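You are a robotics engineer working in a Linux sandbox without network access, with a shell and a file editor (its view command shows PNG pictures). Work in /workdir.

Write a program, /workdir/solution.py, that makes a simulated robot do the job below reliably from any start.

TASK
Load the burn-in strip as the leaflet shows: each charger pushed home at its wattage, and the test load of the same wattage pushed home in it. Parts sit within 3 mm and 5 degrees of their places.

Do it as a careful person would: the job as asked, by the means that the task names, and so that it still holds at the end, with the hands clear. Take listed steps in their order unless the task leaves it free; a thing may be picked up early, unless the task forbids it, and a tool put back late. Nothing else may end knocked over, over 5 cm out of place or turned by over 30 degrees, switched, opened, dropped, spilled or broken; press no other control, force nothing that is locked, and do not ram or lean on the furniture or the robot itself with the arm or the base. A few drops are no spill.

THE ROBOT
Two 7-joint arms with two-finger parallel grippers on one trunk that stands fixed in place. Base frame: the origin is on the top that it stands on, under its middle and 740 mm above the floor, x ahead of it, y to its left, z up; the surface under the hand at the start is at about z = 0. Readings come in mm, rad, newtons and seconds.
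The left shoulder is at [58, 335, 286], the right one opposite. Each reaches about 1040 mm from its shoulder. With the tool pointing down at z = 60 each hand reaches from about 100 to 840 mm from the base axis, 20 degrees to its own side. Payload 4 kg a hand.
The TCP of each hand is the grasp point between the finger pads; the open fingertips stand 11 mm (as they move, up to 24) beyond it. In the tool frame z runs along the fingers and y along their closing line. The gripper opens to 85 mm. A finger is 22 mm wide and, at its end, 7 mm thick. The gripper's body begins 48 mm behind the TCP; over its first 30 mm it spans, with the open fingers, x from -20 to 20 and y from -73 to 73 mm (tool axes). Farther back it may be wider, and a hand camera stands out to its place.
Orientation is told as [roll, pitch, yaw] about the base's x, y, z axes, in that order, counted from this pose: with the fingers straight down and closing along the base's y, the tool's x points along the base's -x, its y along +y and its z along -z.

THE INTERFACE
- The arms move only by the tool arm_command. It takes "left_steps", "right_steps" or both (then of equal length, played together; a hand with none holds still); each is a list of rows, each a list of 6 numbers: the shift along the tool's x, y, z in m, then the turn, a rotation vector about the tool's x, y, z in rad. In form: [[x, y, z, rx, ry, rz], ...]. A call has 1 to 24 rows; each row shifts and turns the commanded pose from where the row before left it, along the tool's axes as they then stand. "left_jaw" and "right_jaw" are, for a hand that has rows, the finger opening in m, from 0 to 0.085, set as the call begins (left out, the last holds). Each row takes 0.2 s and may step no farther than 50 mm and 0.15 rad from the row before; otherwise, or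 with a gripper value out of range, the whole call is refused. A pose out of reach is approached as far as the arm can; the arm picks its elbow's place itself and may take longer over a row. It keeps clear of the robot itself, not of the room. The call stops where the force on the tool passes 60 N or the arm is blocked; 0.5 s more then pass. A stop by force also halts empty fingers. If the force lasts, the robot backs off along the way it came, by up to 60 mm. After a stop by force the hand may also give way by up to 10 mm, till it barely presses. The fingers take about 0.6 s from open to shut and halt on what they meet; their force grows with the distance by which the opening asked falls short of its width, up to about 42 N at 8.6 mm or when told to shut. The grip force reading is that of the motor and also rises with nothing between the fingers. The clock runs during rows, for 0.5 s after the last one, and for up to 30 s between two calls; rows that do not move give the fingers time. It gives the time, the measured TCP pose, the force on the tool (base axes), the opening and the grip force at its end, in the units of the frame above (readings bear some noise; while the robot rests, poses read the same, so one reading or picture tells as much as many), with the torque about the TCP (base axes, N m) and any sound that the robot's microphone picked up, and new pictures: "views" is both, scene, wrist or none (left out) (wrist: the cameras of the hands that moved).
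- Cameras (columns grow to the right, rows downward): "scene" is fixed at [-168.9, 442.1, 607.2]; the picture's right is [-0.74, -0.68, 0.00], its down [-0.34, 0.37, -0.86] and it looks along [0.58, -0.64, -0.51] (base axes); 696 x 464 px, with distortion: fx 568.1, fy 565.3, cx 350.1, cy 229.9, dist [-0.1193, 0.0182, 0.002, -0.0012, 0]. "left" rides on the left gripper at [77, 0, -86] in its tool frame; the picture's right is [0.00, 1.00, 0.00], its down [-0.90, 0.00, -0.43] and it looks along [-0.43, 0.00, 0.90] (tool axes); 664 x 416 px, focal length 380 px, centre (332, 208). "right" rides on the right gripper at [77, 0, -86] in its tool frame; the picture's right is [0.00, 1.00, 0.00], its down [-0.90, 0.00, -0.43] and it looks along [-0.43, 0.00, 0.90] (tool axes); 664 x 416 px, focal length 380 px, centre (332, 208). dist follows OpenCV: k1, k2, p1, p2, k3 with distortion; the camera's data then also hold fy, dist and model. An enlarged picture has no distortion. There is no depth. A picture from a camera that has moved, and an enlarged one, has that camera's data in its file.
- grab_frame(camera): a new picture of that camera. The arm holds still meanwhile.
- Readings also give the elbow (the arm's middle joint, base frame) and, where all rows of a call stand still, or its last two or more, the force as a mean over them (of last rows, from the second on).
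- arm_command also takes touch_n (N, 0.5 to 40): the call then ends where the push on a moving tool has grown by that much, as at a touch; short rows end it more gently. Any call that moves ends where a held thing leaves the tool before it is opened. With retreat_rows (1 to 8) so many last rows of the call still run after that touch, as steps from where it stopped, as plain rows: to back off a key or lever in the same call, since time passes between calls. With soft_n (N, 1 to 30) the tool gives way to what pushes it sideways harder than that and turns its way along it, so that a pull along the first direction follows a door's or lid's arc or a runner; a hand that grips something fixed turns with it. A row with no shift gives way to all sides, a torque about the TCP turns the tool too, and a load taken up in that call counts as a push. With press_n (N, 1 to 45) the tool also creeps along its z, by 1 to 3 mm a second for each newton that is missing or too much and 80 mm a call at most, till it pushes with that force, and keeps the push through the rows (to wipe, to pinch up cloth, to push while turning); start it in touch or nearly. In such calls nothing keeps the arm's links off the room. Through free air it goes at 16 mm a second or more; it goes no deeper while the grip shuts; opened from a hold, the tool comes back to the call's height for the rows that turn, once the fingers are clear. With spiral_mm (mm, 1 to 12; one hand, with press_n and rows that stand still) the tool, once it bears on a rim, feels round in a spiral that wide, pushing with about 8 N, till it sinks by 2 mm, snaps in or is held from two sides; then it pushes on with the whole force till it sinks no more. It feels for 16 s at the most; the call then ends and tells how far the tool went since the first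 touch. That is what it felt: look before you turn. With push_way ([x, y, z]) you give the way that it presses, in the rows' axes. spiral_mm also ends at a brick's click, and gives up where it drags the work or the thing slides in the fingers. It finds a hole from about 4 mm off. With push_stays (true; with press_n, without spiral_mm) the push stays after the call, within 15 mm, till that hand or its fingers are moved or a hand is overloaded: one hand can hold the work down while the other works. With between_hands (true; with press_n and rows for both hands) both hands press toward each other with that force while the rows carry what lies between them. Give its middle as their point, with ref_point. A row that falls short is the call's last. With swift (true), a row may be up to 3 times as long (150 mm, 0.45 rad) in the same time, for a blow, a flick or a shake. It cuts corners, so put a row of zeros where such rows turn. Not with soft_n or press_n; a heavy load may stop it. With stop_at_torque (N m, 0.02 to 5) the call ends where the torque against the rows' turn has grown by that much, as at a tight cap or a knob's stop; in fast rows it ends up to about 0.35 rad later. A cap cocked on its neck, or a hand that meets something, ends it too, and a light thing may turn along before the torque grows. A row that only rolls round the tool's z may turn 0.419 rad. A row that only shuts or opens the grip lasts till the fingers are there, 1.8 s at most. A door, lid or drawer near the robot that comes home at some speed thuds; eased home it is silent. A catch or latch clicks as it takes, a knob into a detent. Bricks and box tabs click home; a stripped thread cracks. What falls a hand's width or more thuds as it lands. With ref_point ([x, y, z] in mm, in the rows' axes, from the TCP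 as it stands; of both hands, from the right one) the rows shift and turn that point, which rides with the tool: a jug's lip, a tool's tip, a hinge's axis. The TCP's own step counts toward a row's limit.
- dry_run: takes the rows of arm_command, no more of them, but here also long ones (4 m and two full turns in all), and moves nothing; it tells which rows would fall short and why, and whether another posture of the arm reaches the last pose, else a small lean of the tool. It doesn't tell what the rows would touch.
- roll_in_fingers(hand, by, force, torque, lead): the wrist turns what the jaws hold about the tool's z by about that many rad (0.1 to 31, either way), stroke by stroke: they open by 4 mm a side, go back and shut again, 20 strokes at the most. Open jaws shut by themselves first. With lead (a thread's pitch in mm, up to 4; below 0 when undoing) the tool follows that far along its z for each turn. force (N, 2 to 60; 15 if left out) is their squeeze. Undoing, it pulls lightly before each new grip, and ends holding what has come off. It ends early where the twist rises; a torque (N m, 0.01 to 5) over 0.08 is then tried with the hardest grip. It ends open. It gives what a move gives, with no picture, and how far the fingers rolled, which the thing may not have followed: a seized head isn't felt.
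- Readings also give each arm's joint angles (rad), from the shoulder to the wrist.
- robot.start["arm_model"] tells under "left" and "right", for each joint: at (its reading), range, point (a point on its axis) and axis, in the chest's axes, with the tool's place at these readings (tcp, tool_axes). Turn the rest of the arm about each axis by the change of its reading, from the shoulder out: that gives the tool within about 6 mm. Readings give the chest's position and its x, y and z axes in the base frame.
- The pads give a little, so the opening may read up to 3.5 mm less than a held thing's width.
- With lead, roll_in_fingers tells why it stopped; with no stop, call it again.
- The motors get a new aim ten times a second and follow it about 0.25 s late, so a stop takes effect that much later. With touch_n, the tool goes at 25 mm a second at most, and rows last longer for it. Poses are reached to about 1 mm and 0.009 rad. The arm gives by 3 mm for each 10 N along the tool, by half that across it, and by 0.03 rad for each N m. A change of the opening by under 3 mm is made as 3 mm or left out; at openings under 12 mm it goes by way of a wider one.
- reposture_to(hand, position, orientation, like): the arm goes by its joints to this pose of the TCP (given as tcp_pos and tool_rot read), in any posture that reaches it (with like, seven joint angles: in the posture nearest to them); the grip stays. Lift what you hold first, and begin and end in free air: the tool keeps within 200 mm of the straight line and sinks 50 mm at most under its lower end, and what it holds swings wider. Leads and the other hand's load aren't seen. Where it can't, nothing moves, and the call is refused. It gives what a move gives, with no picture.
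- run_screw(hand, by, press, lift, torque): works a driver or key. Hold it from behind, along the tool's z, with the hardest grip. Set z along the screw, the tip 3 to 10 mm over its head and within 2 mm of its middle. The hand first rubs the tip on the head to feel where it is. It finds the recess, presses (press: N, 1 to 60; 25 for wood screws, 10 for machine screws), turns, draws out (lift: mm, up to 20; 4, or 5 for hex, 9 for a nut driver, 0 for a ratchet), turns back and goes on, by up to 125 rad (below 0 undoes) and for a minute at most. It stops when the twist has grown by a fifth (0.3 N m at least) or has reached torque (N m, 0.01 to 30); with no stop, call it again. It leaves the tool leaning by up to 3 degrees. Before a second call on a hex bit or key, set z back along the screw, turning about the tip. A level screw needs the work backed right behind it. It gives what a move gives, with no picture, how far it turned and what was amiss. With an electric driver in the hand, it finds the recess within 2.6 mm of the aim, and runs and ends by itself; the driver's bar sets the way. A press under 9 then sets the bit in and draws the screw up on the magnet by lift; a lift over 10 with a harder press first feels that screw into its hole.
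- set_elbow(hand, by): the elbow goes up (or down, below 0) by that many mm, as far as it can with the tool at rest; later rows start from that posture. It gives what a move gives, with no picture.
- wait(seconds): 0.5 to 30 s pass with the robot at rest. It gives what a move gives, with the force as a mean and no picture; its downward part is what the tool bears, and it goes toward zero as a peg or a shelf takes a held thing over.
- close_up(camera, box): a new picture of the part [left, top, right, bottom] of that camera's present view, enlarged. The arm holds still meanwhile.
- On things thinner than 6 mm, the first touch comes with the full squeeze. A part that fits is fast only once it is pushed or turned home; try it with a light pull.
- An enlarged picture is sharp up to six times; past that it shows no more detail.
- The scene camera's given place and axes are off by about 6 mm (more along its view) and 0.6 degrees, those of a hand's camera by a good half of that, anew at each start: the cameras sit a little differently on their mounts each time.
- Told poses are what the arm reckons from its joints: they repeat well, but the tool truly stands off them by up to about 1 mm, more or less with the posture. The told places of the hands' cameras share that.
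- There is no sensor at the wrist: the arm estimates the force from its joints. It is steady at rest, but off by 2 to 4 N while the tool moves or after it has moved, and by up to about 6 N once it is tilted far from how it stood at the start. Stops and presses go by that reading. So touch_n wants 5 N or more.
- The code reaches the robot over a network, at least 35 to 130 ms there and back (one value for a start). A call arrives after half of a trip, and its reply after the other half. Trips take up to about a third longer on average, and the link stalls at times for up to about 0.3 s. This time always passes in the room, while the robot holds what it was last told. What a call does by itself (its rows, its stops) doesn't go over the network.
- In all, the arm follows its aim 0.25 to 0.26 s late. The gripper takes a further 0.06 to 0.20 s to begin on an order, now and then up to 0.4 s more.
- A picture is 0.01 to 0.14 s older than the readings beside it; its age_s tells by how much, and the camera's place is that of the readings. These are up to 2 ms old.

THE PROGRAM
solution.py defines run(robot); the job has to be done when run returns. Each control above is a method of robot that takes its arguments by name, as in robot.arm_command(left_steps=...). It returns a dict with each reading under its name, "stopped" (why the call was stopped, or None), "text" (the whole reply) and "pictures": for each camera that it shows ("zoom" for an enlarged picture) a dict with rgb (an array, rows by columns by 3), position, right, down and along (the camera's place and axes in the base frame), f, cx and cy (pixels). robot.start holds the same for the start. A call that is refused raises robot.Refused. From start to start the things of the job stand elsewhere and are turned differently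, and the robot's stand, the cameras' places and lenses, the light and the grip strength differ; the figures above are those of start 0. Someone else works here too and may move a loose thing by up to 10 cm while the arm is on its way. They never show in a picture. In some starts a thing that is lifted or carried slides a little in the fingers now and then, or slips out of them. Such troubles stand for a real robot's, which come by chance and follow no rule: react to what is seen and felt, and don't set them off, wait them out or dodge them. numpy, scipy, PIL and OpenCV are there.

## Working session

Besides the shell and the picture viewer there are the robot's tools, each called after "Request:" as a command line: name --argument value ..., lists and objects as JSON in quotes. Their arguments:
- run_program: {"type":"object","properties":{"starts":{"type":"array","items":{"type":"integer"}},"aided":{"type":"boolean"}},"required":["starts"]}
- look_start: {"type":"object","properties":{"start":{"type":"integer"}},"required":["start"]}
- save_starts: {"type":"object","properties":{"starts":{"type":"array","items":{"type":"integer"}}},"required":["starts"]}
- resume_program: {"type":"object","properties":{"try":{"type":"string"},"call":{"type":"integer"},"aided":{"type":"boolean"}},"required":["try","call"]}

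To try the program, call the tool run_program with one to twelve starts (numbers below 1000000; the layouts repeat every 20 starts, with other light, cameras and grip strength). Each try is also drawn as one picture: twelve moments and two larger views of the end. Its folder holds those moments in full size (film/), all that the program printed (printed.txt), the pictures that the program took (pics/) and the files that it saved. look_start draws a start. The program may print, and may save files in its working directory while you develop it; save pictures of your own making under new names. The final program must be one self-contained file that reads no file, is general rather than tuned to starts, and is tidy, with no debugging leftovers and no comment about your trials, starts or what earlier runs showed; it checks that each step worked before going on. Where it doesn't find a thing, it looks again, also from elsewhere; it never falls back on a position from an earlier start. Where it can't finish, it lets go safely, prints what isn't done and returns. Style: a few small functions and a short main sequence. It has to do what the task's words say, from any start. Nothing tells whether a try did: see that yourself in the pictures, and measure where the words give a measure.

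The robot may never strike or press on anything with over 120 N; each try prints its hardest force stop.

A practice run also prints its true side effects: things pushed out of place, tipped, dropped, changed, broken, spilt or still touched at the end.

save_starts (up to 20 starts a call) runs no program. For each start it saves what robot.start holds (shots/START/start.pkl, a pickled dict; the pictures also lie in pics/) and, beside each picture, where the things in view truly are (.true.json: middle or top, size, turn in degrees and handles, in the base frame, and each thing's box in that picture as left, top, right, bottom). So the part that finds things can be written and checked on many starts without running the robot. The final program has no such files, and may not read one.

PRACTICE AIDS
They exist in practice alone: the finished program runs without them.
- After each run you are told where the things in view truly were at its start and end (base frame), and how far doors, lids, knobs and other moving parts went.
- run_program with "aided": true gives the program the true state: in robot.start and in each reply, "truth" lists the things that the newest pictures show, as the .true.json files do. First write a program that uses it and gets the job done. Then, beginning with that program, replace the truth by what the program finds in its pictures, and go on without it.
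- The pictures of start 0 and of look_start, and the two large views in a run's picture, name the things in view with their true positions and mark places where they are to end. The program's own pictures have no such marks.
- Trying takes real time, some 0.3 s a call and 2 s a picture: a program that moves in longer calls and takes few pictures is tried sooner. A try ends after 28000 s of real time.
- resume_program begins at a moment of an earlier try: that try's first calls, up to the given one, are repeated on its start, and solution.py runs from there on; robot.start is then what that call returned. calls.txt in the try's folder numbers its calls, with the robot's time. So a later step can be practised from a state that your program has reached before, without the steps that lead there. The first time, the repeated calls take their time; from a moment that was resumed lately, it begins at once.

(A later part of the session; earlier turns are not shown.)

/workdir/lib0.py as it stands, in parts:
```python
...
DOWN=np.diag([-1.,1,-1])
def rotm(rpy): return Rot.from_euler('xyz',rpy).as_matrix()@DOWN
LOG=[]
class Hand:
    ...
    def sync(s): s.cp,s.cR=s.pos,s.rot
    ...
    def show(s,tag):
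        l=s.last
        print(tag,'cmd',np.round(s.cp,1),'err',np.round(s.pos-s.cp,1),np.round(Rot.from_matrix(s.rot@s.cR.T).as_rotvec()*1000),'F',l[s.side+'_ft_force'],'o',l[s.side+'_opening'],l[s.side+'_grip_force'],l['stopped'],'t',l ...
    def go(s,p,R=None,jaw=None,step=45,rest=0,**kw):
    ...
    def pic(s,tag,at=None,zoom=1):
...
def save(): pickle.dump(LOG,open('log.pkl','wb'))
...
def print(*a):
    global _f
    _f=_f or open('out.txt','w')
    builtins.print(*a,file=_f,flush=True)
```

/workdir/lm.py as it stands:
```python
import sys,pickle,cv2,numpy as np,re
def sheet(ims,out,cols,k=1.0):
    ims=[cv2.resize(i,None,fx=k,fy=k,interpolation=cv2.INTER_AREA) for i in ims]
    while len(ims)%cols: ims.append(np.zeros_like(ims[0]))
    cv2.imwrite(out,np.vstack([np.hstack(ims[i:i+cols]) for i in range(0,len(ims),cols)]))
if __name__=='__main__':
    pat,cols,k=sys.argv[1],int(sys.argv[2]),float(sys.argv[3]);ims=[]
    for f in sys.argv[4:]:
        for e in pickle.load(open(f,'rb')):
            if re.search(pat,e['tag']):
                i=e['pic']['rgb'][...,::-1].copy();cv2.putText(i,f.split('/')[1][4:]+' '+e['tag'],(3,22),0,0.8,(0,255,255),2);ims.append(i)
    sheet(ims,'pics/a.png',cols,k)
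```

View /workdir/pics/a.png

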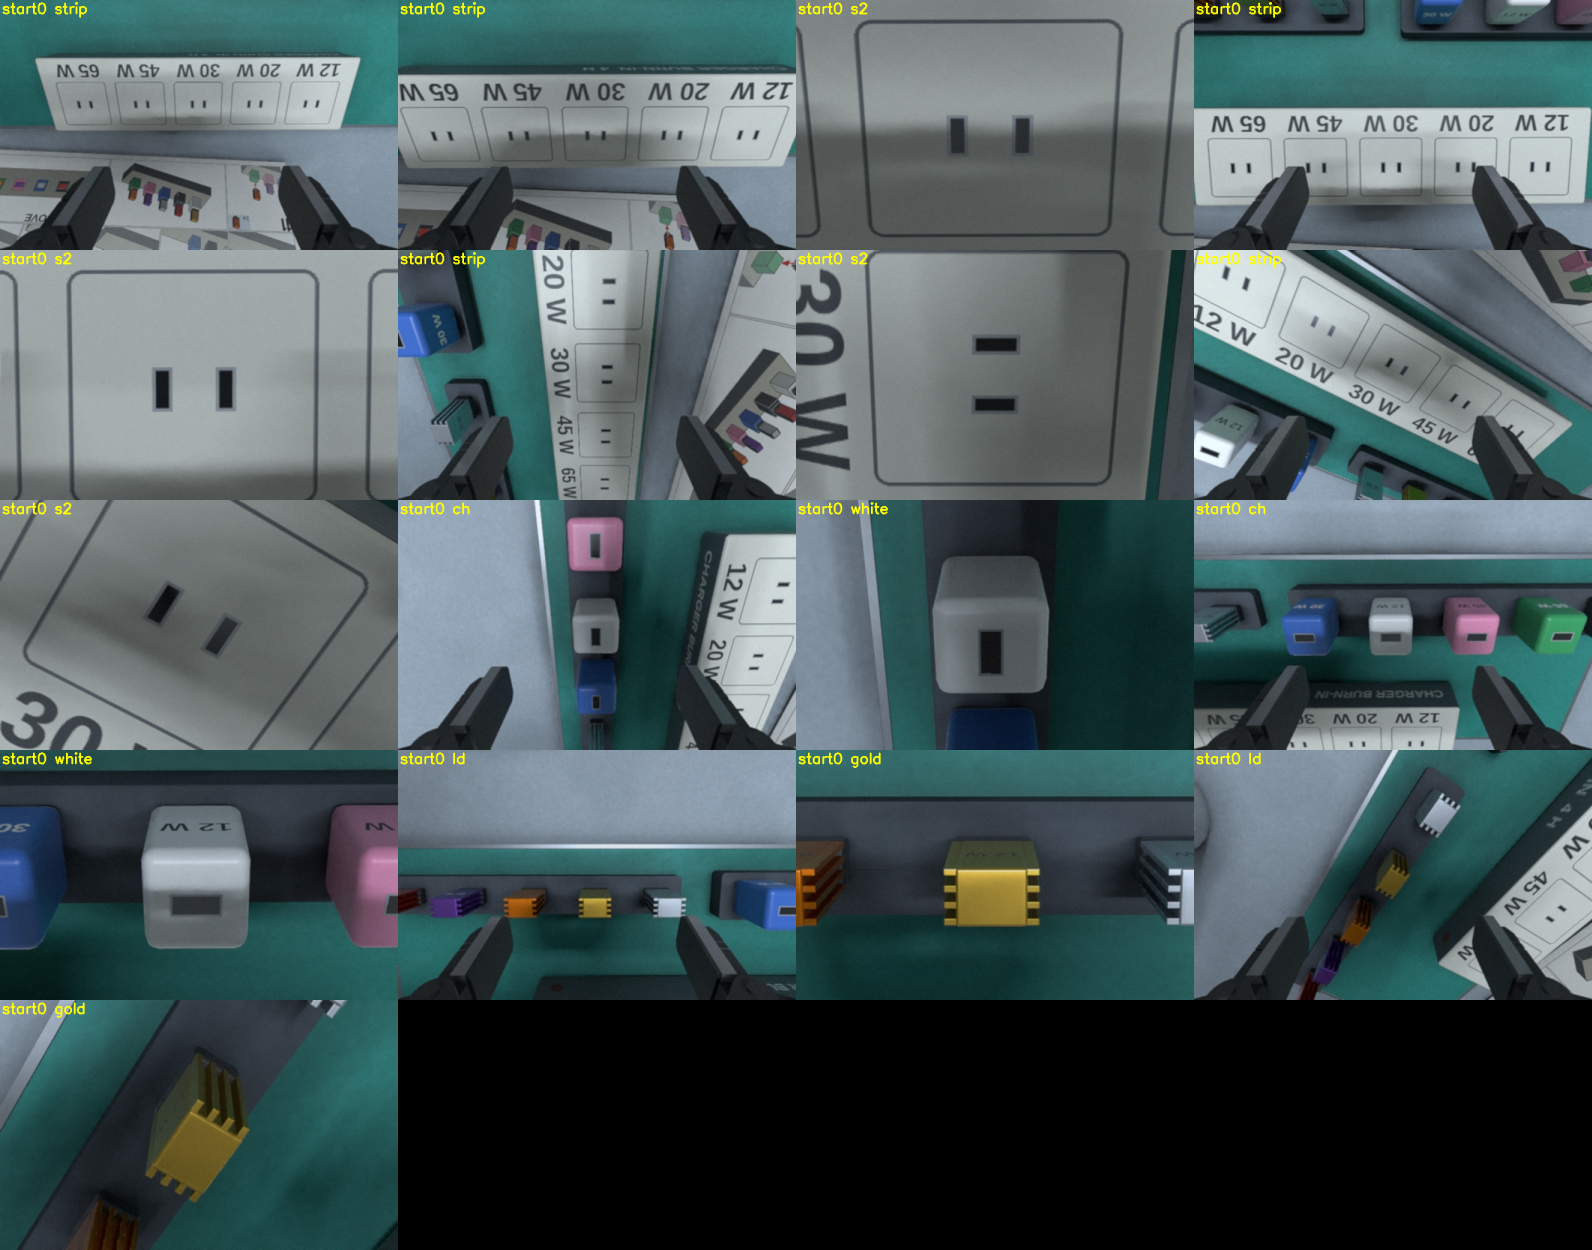

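View /workdir/start0/pics/000_scene.png

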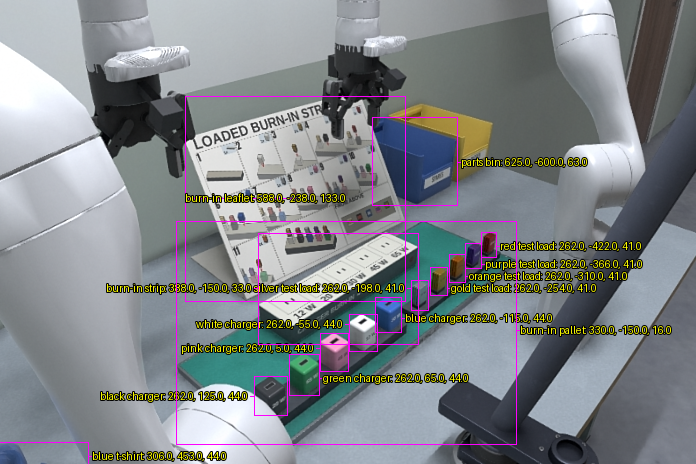

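```bash
cd /workdir && python3 lm.py '(white|gold|black|red)_(pre|grip|wide|hand|done)' 5 0.55 runs/007_start1/log.pkl && cp pics/a.png pics/b.png && python3 lm.py 'all|lost' 4 0.6 runs/007_start{1,2,3,4,5,7,8,9,10,12}/log.pkl
```

```text
(no output)
```

View /workdir/pics/b.png

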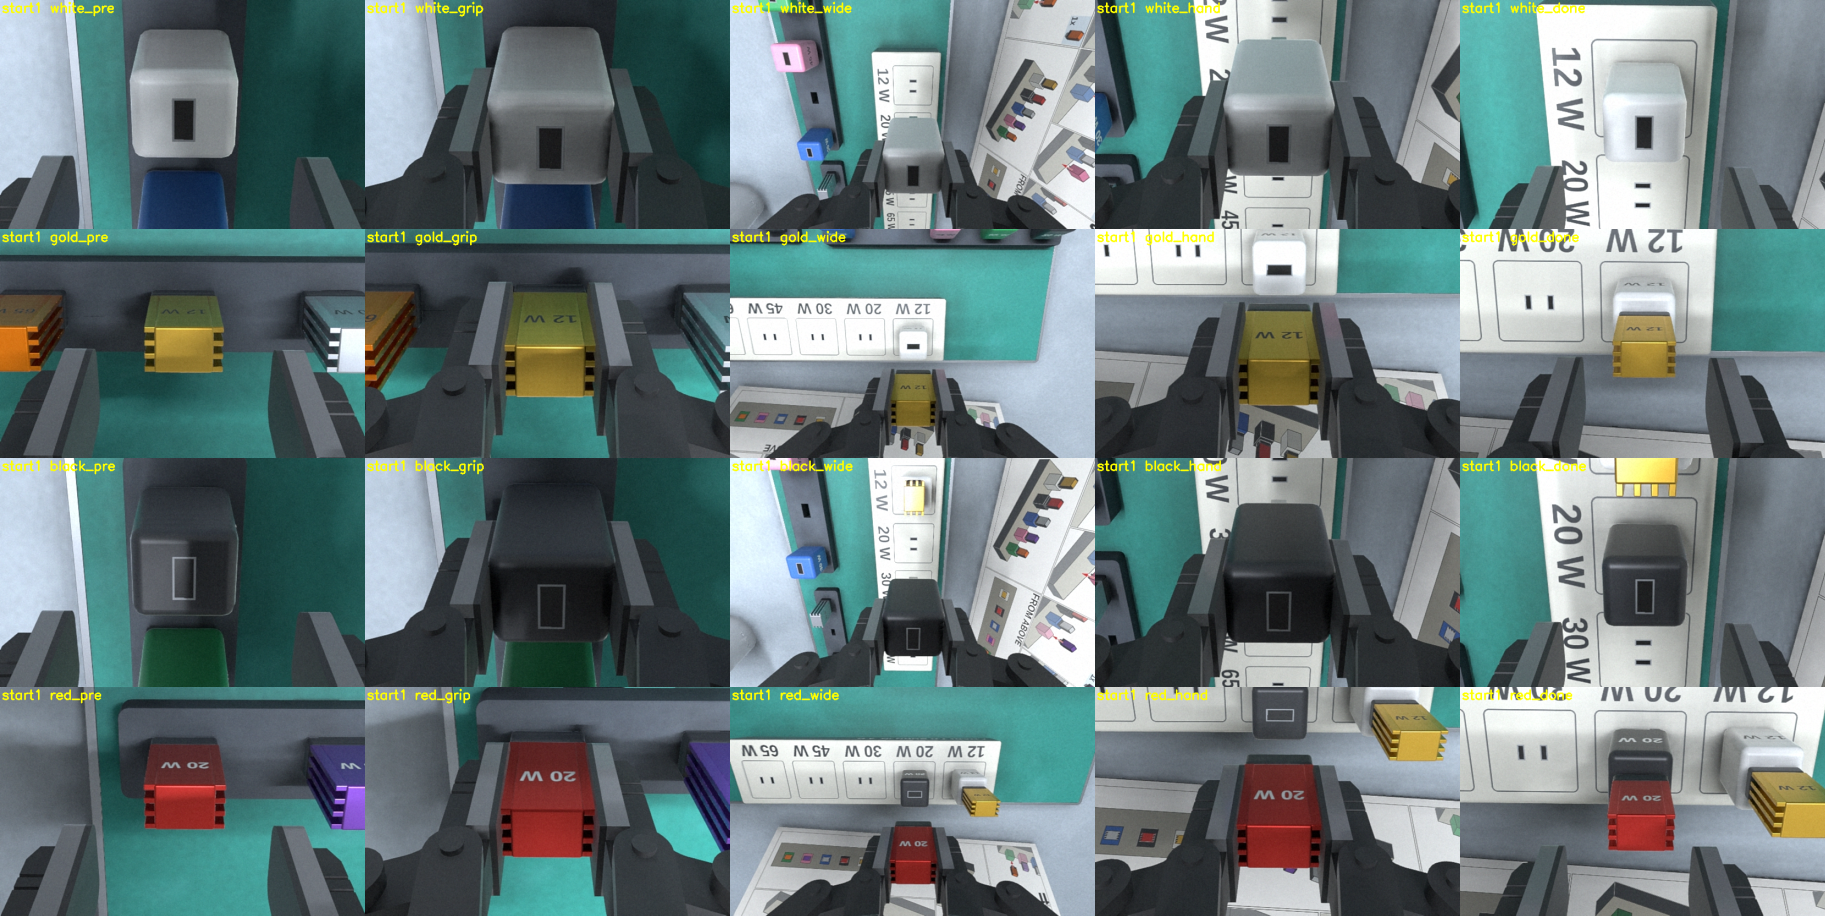

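View /workdir/pics/a.png

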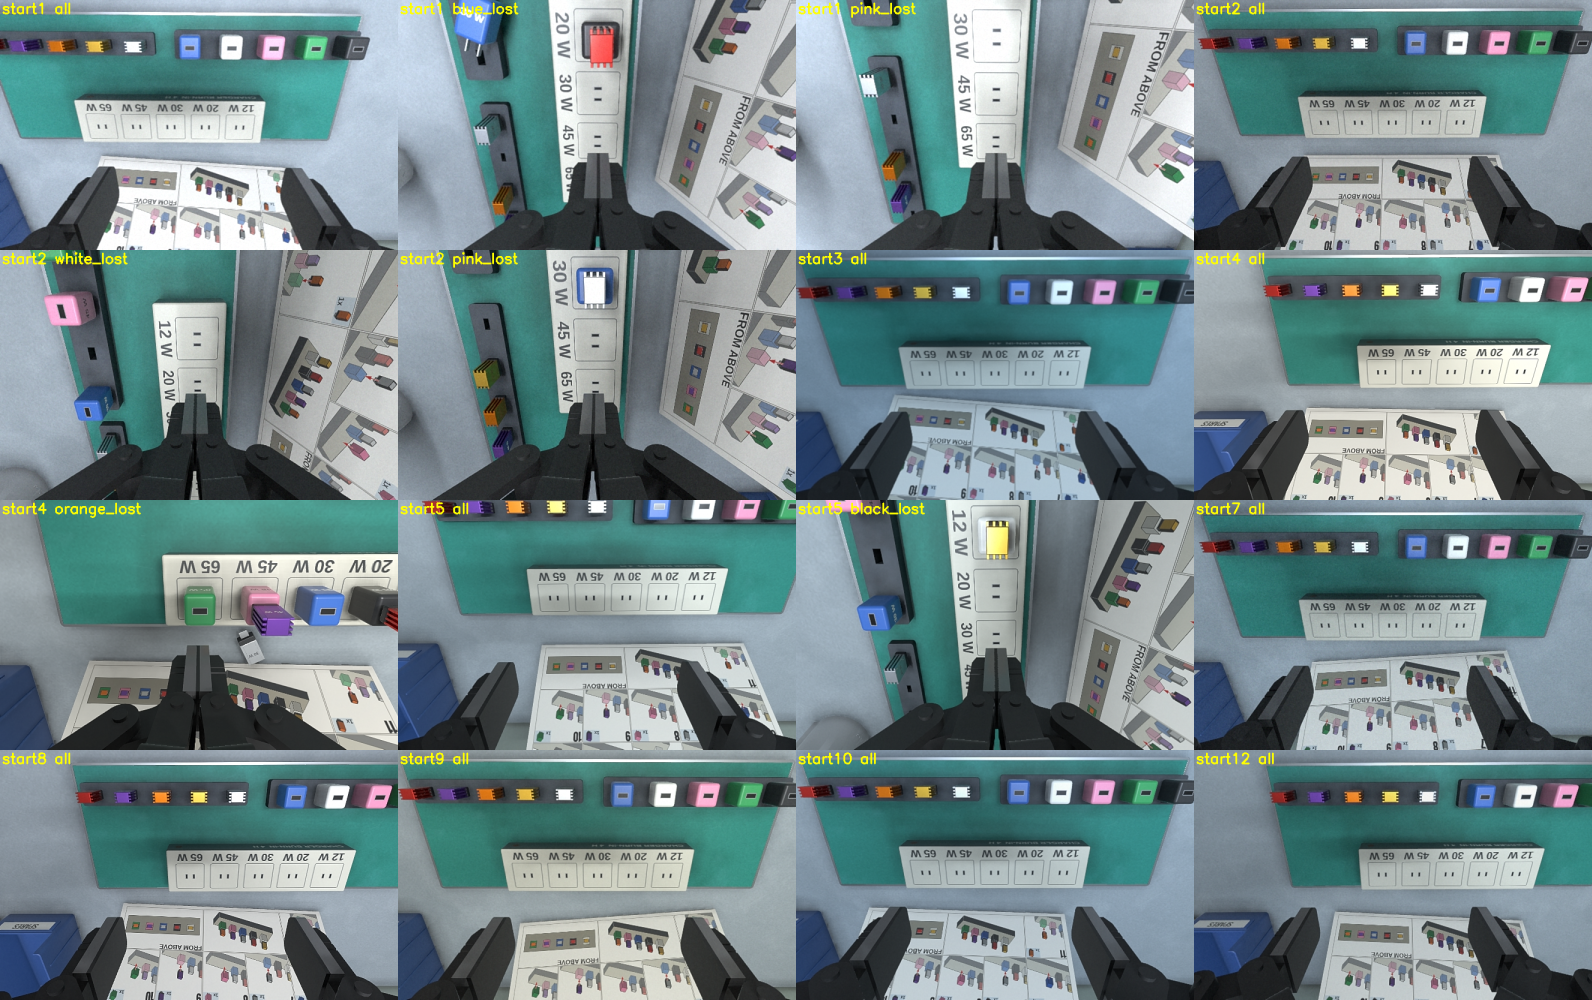

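```bash
cd /workdir && cat lib0.py > solution.py && cat >> solution.py <<'EOF'
def run(robot):
    L=Hand(robot,'left');R=Hand(robot,'right');up=np.array([0,0,1.])
    L.go([350,450,330])
    R.go([330,-120,230],[0,0,0])
    Lrot=np.array([[0,0,1.],[-1,0,0],[0,-1,0]]).T
    Lrot[:,1]=np.cross(Lrot[:,2],Lrot[:,0])
    rpy=Rot.from_matrix(Lrot@DOWN).as_euler('xyz')
    L.last=robot.reposture_to(hand='left',position=[330,230,300],orientation=rpy.tolist());L.sync();L.show('rep')
    def shot(tag,dz,zoom):
        L.pic(tag,R.pos+dz*up,zoom);LOG[-1].update(rpos=R.pos,rrot=R.rot,ropen=R.last['right_opening'])
    for yaw in (0,-np.pi/2):
        for jaw in ((85,42) if yaw==0 else (85,52,30,0)):
            R.go(R.cp,[0,0,yaw],jaw=jaw,rest=5);shot('g%d_%d'%(yaw,jaw),65,2.0)
        shot('arm',100,1)
    for n,y,j in (('white',95,0),('gold',-104,1)):
        top=np.array([262,-150+y,[73,66][j]]);ori=rotm([0,0.0,[-np.pi/2,0][j]])
        R.go([*top[:2],200],ori,jaw=[52,42][j]);R.go(top-2*up,step=25,rest=1);R.go(R.cp,jaw=0);R.go(R.cp+25*up,step=8);R.go([*top[:2],205])
        for yaw in (0,-np.pi/2):
            R.go([330,60,340],[0,0,yaw],rest=2);shot(n,-25,3)
        R.go([*top[:2],205],ori);R.go(top+25*up,rest=2);R.go(top-2*up,step=3,touch_n=10);R.go(R.cp,jaw=50,rest=3);R.go([*top[:2],205])
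    save()
EOF
```

```text
(no output)
```

Request:
run_program --starts '[7]' --aided true

```text
start 7: the program ran to its end; ended at 72 s after 45 calls; force stops 0; side effects: pressed on wallx+ with the arm or base; picture: runs/009_start7/film.png
truly, at the start (base frame, mm): white charger middle [262.0, -55.0, 44.0], turned -90.0 degrees; gold test load middle [262.0, -254.0, 41.0], turned -90.0 degrees; black charger middle [262.0, 125.0, 44.0], turned -90.0 degrees; red test load middle [262.0, -422.0, 41.0], turned -90.0 degrees; blue charger middle [262.0, -115.0, 44.0], turned -90.0 degrees; silver test load middle [262.0, -198.0, 41.0], turned -90.0 degrees; pink charger middle [262.0, 5.0, 44.0], turned -90.0 degrees; purple test load middle [262.0, -366.0, 41.0], turned -90.0 degrees; green charger middle [262.0, 65.0, 44.0], turned -90.0 degrees; orange test load middle [262.0, -310.0, 41.0], turned -90.0 degrees; burn-in leaflet middle [589.0, -110.0, 133.0], turned -86.0 degrees; burn-in strip middle [388.0, -150.0, 33.0], turned -90.0 degrees; burn-in pallet middle [330.0, -150.0, 16.0], turned -90.0 degrees; blue t-shirt middle [306.0, 453.0, 44.0], its own corners (two of the hem, then the upper outer ends) [[213.0, 445.0, 3.0], [317.0, 471.0, 2.0], [226.0, 328.0, 12.0], [239.0, 512.0, 1.0]], the middle of its top edge [416.0, 422.0, 4.0], 12% lying open
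truly, at the end (base frame, mm): white charger middle [262.0, -54.0, 44.0], turned -90.0 degrees; gold test load middle [262.0, -255.0, 41.0], turned -90.0 degrees; black charger middle [262.0, 125.0, 44.0], turned -90.0 degrees; red test load middle [262.0, -422.0, 41.0], turned -90.0 degrees; blue charger middle [262.0, -115.0, 44.0], turned -90.0 degrees; silver test load middle [262.0, -198.0, 41.0], turned -90.0 degrees; pink charger middle [262.0, 5.0, 44.0], turned -90.0 degrees; purple test load middle [262.0, -366.0, 41.0], turned -90.0 degrees; green charger middle [262.0, 65.0, 44.0], turned -90.0 degrees; orange test load middle [262.0, -310.0, 41.0], turned -90.0 degrees; burn-in pallet middle [330.0, -150.0, 16.0], turned -90.0 degrees; burn-in strip middle [388.0, -150.0, 33.0], turned -90.0 degrees; blue t-shirt middle [306.0, 453.0, 44.0], its own corners (two of the hem, then the upper outer ends) [[213.0, 445.0, 3.0], [317.0, 471.0, 2.0], [226.0, 328.0, 12.0], [239.0, 512.0, 1.0]], the middle of its top edge [416.0, 422.0, 4.0], 12% lying open; burn-in leaflet middle [589.0, -110.0, 133.0], turned -86.0 degrees
<frozen runpy>:88: UserWarning: Gimbal lock detected. Setting third angle to zero since it is not possible to uniquely determine all angles.
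```

```bash
cd /workdir && head -20 runs/009_start7/out.txt | cut -c1-260; python3 lm.py '.' 4 0.7 runs/009_start7/log.pkl
```

```text
go cmd [350. 450. 330.] err [0.  0.8 0.3] [-4. -2. -0.] F [-1.0, -2.0, 0.4] o 85.1 0.2 None t 3.5 [-1.63  0.39 -1.65  1.74  0.39  1.44  3.06]
go cmd [ 330. -120.  230.] err [-0.7  0.3  0.2] [-2. -2. -0.] F [0.3, -0.4, -0.7] o 85.1 0.0 None t 5.4 [-0.28  0.45 -1.29  1.91  0.48  1.14  1.95]
rep cmd [324.7 250.8 289.6] err [0. 0. 0.] [0. 0. 0.] F [-0.7, -0.9, 4.1] o 85.1 0.1 stopped (left hand): the arm was blocked (upper arm on something outside); the commanded pose is now the measured one t 9.4 [-1.42  0.98 -1.2   2.11 -0.42  1.11  2.43]
go cmd [ 330. -120.  230.] err [-0.4  0.4  0.3] [ 0. -2.  0.] F [0.1, -0.3, -0.6] o 85.1 0.1 None t 11.2 [-0.28  0.45 -1.29  1.91  0.48  1.14  1.95]
go cmd [ 330. -120.  230.] err [-0.4  0.4  0.3] [ 0. -2.  0.] F [0.0, -0.3, -0.5] o 41.4 0.1 None t 13.4 [-0.28  0.45 -1.29  1.91  0.48  1.14  1.95]
go cmd [ 330. -120.  230.] err [0.  0.6 0.2] [-2. -0.  4.] F [0.3, 0.7, -1.4] o 85.1 0.1 None t 17.5 [-0.03  0.27 -0.85  1.91  0.23  1.06  0.66]
go cmd [ 330. -120.  230.] err [0.  0.6 0.2] [-2. -0.  4.] F [0.2, 0.6, -1.3] o 52.1 0.0 None t 19.7 [-0.03  0.27 -0.85  1.91  0.23  1.06  0.66]
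go cmd [ 330. -120.  230.] err [0.  0.6 0.2] [-2. -0.  4.] F [0.1, 0.7, -1.3] o 30.0 0.0 None t 21.8 [-0.03  0.27 -0.85  1.91  0.23  1.06  0.66]
go cmd [ 330. -120.  230.] err [0.  0.6 0.1] [-2. -0.  4.] F [0.2, 0.6, -1.1] o 0.0 39.4 None t 23.8 [-0.03  0.27 -0.85  1.91  0.23  1.06  0.66]
go cmd [262. -55. 200.] err [-1.3  0.3  0.6] [ 2. -4.  4.] F [1.0, 0.7, -1.1] o 52.1 0.1 None t 25.2 [ 0.26  0.32 -0.85  1.98  0.29  0.96  0.32]
go cmd [262. -55.  71.] err [-1.4  0.3  0.6] [ 4. -4.  4.] F [-0.4, 0.9, -0.5] o 52.1 0.0 None t 27.2 [ 0.5   0.56 -0.6   2.16  0.59  0.57  0.04]
go cmd [262. -55.  71.] err [-1.3  0.2  0.6] [ 4. -4.  4.] F [-0.4, 0.8, -0.4] o 31.9 49.9 None t 28.4 [ 0.5   0.56 -0.6   2.17  0.59  0.57  0.04]
go cmd [262. -55.  96.] err [-0.6  0.6  1. ] [ 6. -3.  2.] F [-0.8, 0.4, -1.5] o 31.9 50.3 None t 29.7 [ 0.43  0.52 -0.68  2.14  0.55  0.65  0.08]
go cmd [262. -55. 205.] err [-1.2 -0.1  0.6] [ 3. -3.  4.] F [0.2, 0.3, -1.4] o 31.9 50.2 None t 31.0 [ 0.24  0.31 -0.87  1.97  0.29  0.98  0.32]
go cmd [330.  60. 340.] err [-0.9  0.2 -0.1] [-0. -4. -2.] F [-0.3, 0.9, -1.6] o 31.9 49.8 None t 34.4 [ 0.36  0.64 -1.2   1.24  0.6   1.63  1.7 ]
go cmd [330.  60. 340.] err [-1.   0.6 -0.4] [-2. -1.  5.] F [0.9, 0.4, -0.6] o 31.9 50.0 None t 37.8 [ 0.51  0.5  -0.8   1.24  0.36  1.54  0.32]
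go cmd [262. -55. 205.] err [-1.  -0.2 -0.7] [-2. -1.  5.] F [0.4, 0.2, -1.1] o 31.9 50.3 None t 39.6 [ 0.25  0.32 -0.86  1.97  0.29  0.98  0.32]
go cmd [262. -55.  98.] err [-0.7  0.2 -0.3] [-2. -1.  5.] F [0.3, -0.6, -1.2] o 31.9 49.9 None t 41.2 [ 0.44  0.52 -0.68  2.13  0.53  0.66  0.1 ]
go cmd [262. -55.  71.] err [-0.7  0.5  6.4] [0. 0. 7.] F [-0.4, 0.9, 0.9] o 31.9 49.6 stopped in row 9 (right hand): the force on the tool changed by as much as was asked; the commanded pose now lies on the row's line, as far along as the tool got t 43.6 [ 0.
['hardest press of base, trunk or arm so far: 284 N', 'stops so far: 1', "stopped in row 9 (right hand): the force on the tool changed by as much as was asked; the commanded pose now lies on the row's line, as far along as the tool got"]
```

View /workdir/runs/009_start7/film.png

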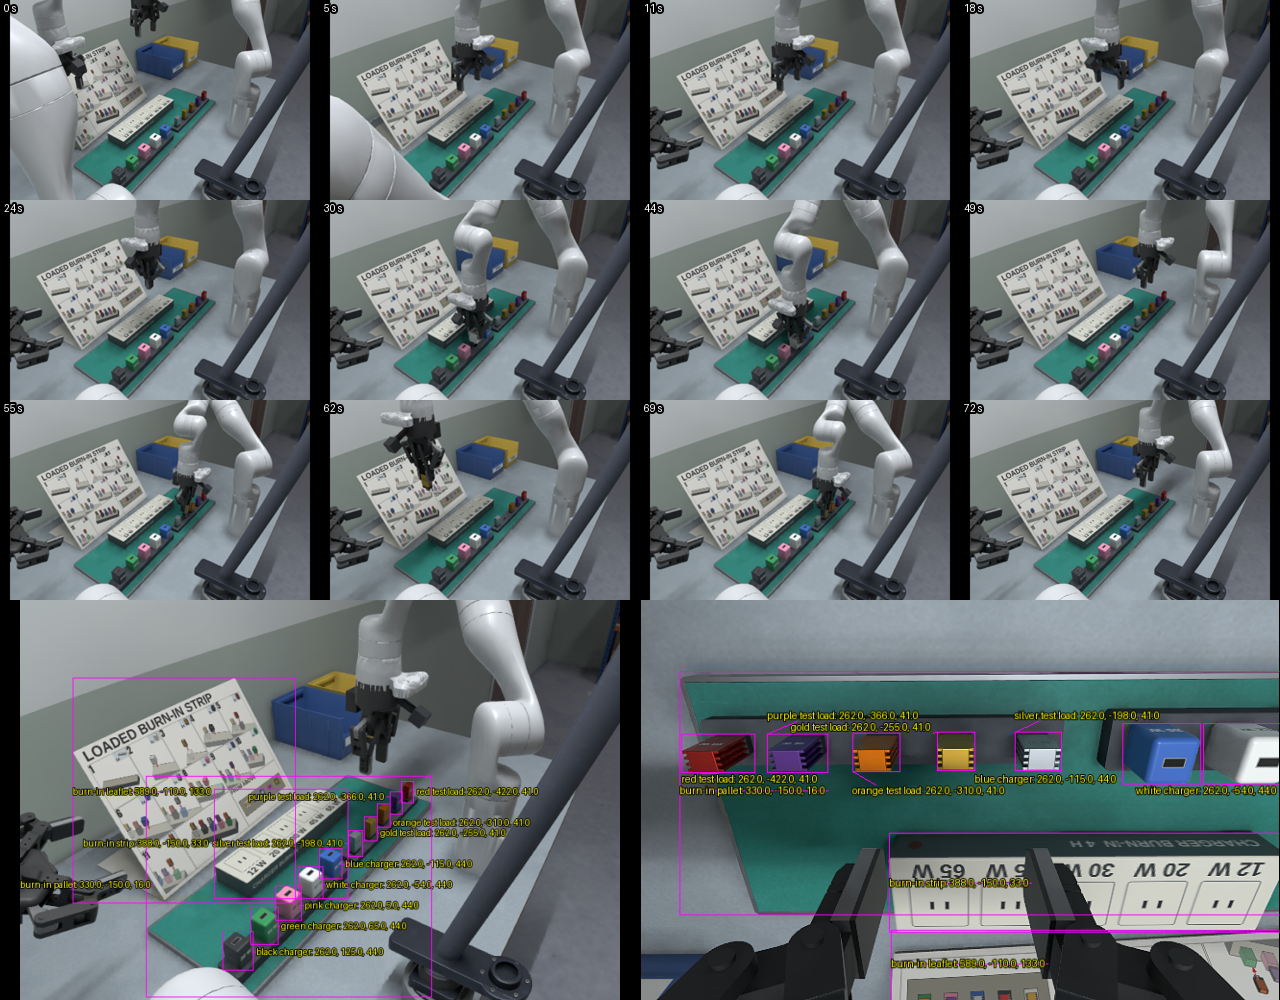

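View /workdir/pics/a.png

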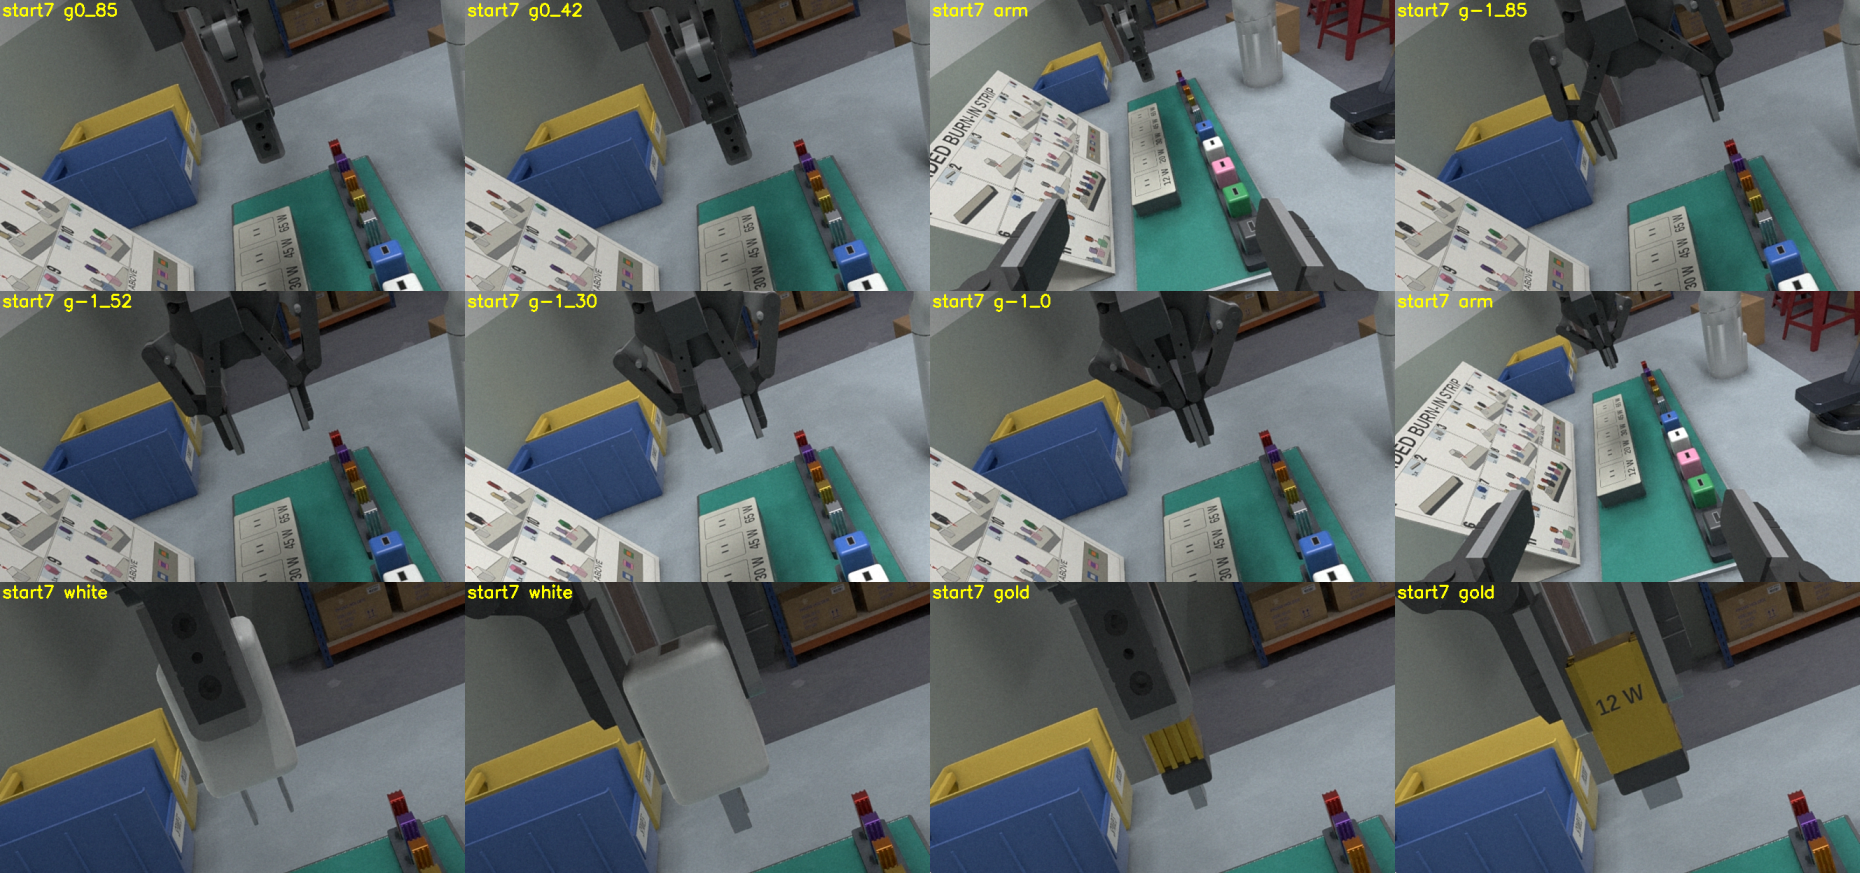

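```bash
cd /workdir && cat > g2.py <<'EOF'
import pickle,numpy as np,cv2
L=pickle.load(open('runs/009_start7/log.pkl','rb'))
def proj(p,X):
    q=(X-p['position'])@np.array([p['right'],p['down'],p['along']],float).T
    return q[...,:2]/q[...,2:]*p['f']+[p['cx'],p['cy']]
def rect(e,ax,off,ur,zr,ppm,tick):
    us=np.arange(*ur,1/ppm);zs=np.arange(*zr,1/ppm);Z,U=np.meshgrid(zs,us,indexing='ij')
    P=np.zeros(Z.shape+(3,));P[...,2]=Z;P[...,ax]=U;P[...,1-ax]=off
    uv=proj(e['pic'],P@e['rrot'].T+e['rpos']).astype(np.float32)
    im=cv2.remap(e['pic']['rgb'],uv[...,0],uv[...,1],cv2.INTER_CUBIC)[...,::-1]
    im=(255*(im/255.)**0.6).astype(np.uint8).copy()
    for t in range(-200,200,tick):
        x=int((t-ur[0])*ppm);y=int((t-zr[0])*ppm)
        for t2 in range(-200,200,tick): cv2.circle(im,(x,int((t2-zr[0])*ppm)),1,(0,255,255),-1)
        if t%(2*tick)==0:cv2.putText(im,str(t),(x-8,10),0,.35,(0,255,255));cv2.putText(im,str(t),(0,y+4),0,.35,(0,255,255))
    return im
a=[rect(e,1,0,(-90,90),(-90,40),2.5,10) for e in L if e['tag'].startswith('g-1')]
b=[rect(e,k%2,0,(-30,30),(-20,70),7.5,5) for k,e in enumerate(e for e in L if e['tag'] in('white','gold'))]
cv2.imwrite('pics/a.png',np.vstack([np.hstack(a),np.hstack(b)]))
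EOF
python3 g2.py; python3 - <<'EOF'
import pickle,numpy as np
np.set_printoptions(suppress=True,precision=2,linewidth=200)
for i in range(20):
    s=pickle.load(open(f'/workdir/shots/{i}/start.pkl','rb'))
    print(i,np.array(s['right_joint angles']),np.round(s['right_tcp_pos']),np.round(s['left_joint angles'],1),np.round(s['left_tcp_pos']),np.round(s['left_elbow']))
print(s['arm_model']['right'])
EOF
```

```text
0 [-0.63  0.6  -1.28  1.6   0.58  1.38  2.43] [ 473. -268.  271.] [-0.3  0.4 -1.1  1.5  0.4  1.4  2.4] [430. 163. 326.] [212. 386. 674.]
1 [-0.76  0.59 -1.46  1.52  0.59  1.55  2.45] [ 458. -292.  326.] [ 0.5  0.4 -0.2  1.1  0.1  1.6  2.5] [456.  59. 375.] [214. 260. 671.]
2 [-0.65  0.51 -1.27  1.45  0.48  1.53  2.54] [ 468. -276.  339.] [ 0.1  0.4 -0.6  1.4  0.2  1.4  2.4] [448. 108. 315.] [217. 315. 676.]
3 [-0.72  0.47 -1.55  1.55  0.47  1.58  2.31] [ 401. -226.  361.] [ 0.1  0.4 -0.6  1.4  0.2  1.4  2.4] [447. 109. 306.] [222. 321. 674.]
4 [ 0.43  0.23 -0.31  1.55  0.07  1.37  2.39] [368. -80. 324.] [ 0.5  0.5  1.3  1.6 -0.5  1.4 -2.3] [468. 452. 286.] [248. 234. 650.]
5 [-0.    0.38 -0.69  1.5   0.25  1.35  2.43] [ 441. -132.  304.] [ 2.3 -0.7  1.2  1.8  0.7  1.6  2. ] [385. 250. 314.] [246. 531. 605.]
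6 [ 0.37  0.25  0.95  1.59 -0.2   1.41 -2.54] [ 424. -468.  331.] [ 0.7  0.5 -0.   1.   0.   1.7  2.4] [460.  -2. 375.] [223. 203. 653.]
7 [-0.7   0.55 -1.38  1.46  0.54  1.57  2.5 ] [ 465. -282.  341.] [ 0.1  0.4 -0.6  1.5  0.2  1.3  2.4] [446. 114. 270.] [227. 319. 672.]
8 [ 0.69  0.32 -0.1   1.51  0.03  1.31  2.35] [375. -29. 295.] [ 0.5  0.4  1.1  1.3 -0.4  1.6 -2.6] [497. 394. 359.] [219. 246. 667.]
9 [-0.28  0.27 -0.85  1.5   0.2   1.47  2.57] [ 419. -190.  353.] [-0.1  0.3 -0.7  1.6  0.2  1.3  2.5] [429. 165. 290.] [191. 352. 685.]
10 [-0.58  0.37 -1.27  1.56  0.35  1.47  2.43] [ 409. -208.  342.] [-0.   0.2 -0.5  1.6  0.1  1.4  2.6] [421. 184. 330.] [154. 340. 696.]
11 [ 0.63  0.46  1.29  1.48 -0.44  1.53 -2.49] [ 474. -412.  336.] [ 0.5  0.4 -0.2  1.1  0.1  1.6  2.5] [458.  46. 375.] [215. 245. 668.]
12 [ 0.69  0.29 -0.09  1.42  0.03  1.43  2.37] [375. -34. 337.] [ 0.4  0.5  0.9  1.5 -0.4  1.4 -2.6] [507. 432. 290.] [245. 267. 659.]
13 [ 0.39  0.47  1.08  1.34 -0.41  1.56 -2.5 ] [ 501. -448.  344.] [ 0.2  0.6 -0.6  1.2  0.3  1.4  2.4] [536.  93. 269.] [300. 295. 630.]
14 [-0.38  0.57 -1.09  1.41  0.5   1.46  2.45] [ 498. -216.  303.] [-0.3  0.6 -0.8  1.4  0.4  1.3  2.6] [532. 240. 270.] [267. 397. 646.]
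15 [-0.64  0.34 -1.31  1.52  0.33  1.52  2.47] [ 405. -218.  363.] [ 0.1  0.4 -0.6  1.5  0.2  1.3  2.4] [447. 110. 296.] [221. 317. 675.]
16 [-0.18  0.34 -0.8   1.61  0.25  1.29  2.48] [ 428. -169.  290.] [ 0.   0.2 -0.5  1.5  0.1  1.5  2.7] [420. 186. 367.] [145. 336. 698.]
17 [ 0.66  0.41  1.32  1.51 -0.39  1.52 -2.49] [ 455. -419.  343.] [ 0.5  0.2 -0.3  1.5  0.1  1.4  2.4] [369.  76. 339.] [146. 292. 696.]
18 [-0.65  0.6  -1.42  1.42  0.6   1.61  2.42] [ 473. -268.  342.] [ 0.1  0.4 -0.6  1.4  0.2  1.4  2.4] [448. 107. 315.] [221. 319. 674.]
19 [ 0.2   0.42 -0.52  1.45  0.21  1.32  2.41] [450. -94. 285.] [ 0.1  0.5  0.7  1.4 -0.3  1.3 -2.5] [511. 488. 269.] [261. 313. 655.]
{'at': [0.19984, 0.42115, -0.51557, 1.45368, 0.20979, 1.32104, 2.41222], 'range': [[-3.05433, 3.05433], [-2.19911, 2.19911], [-3.05433, 3.05433], [0.03491, 2.53073], [-3.05433, 3.05433], [-2.04204, 2.04204], [-3.05433, 3.05433]], 'point': [[60.0, -330.0, -128.3], [61.1, -335.3, 0.0], [146.6, -324.4, 192.0], [227.0, -302.5, 385.3], [373.7, -163.0, 335.2], [450.1, -94.4, 309.0], [450.1, -94.3, 141.6]], 'axis': [[0.0, 0.0, 1.0], [-0.1985, 0.9801, 0.0], [-0.4007, -0.0812, -0.9126], [-0.6138, 0.7633, 0.2016], [-0.7224, -0.646, 0.2467], [-0.6667, 0.7454, -0.0003], [-0.0006, -0.0002, 1.0]], 'slides': [False, False, False, False, False, False, False], 'tcp': [450.2, -94.2, -0.5], 'tool_axes': [[-1.0, -0.0004, -0.0006], [-0.0004, 1.0, 0.0002], [0.0006, 0.0002, -1.0]]}
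```

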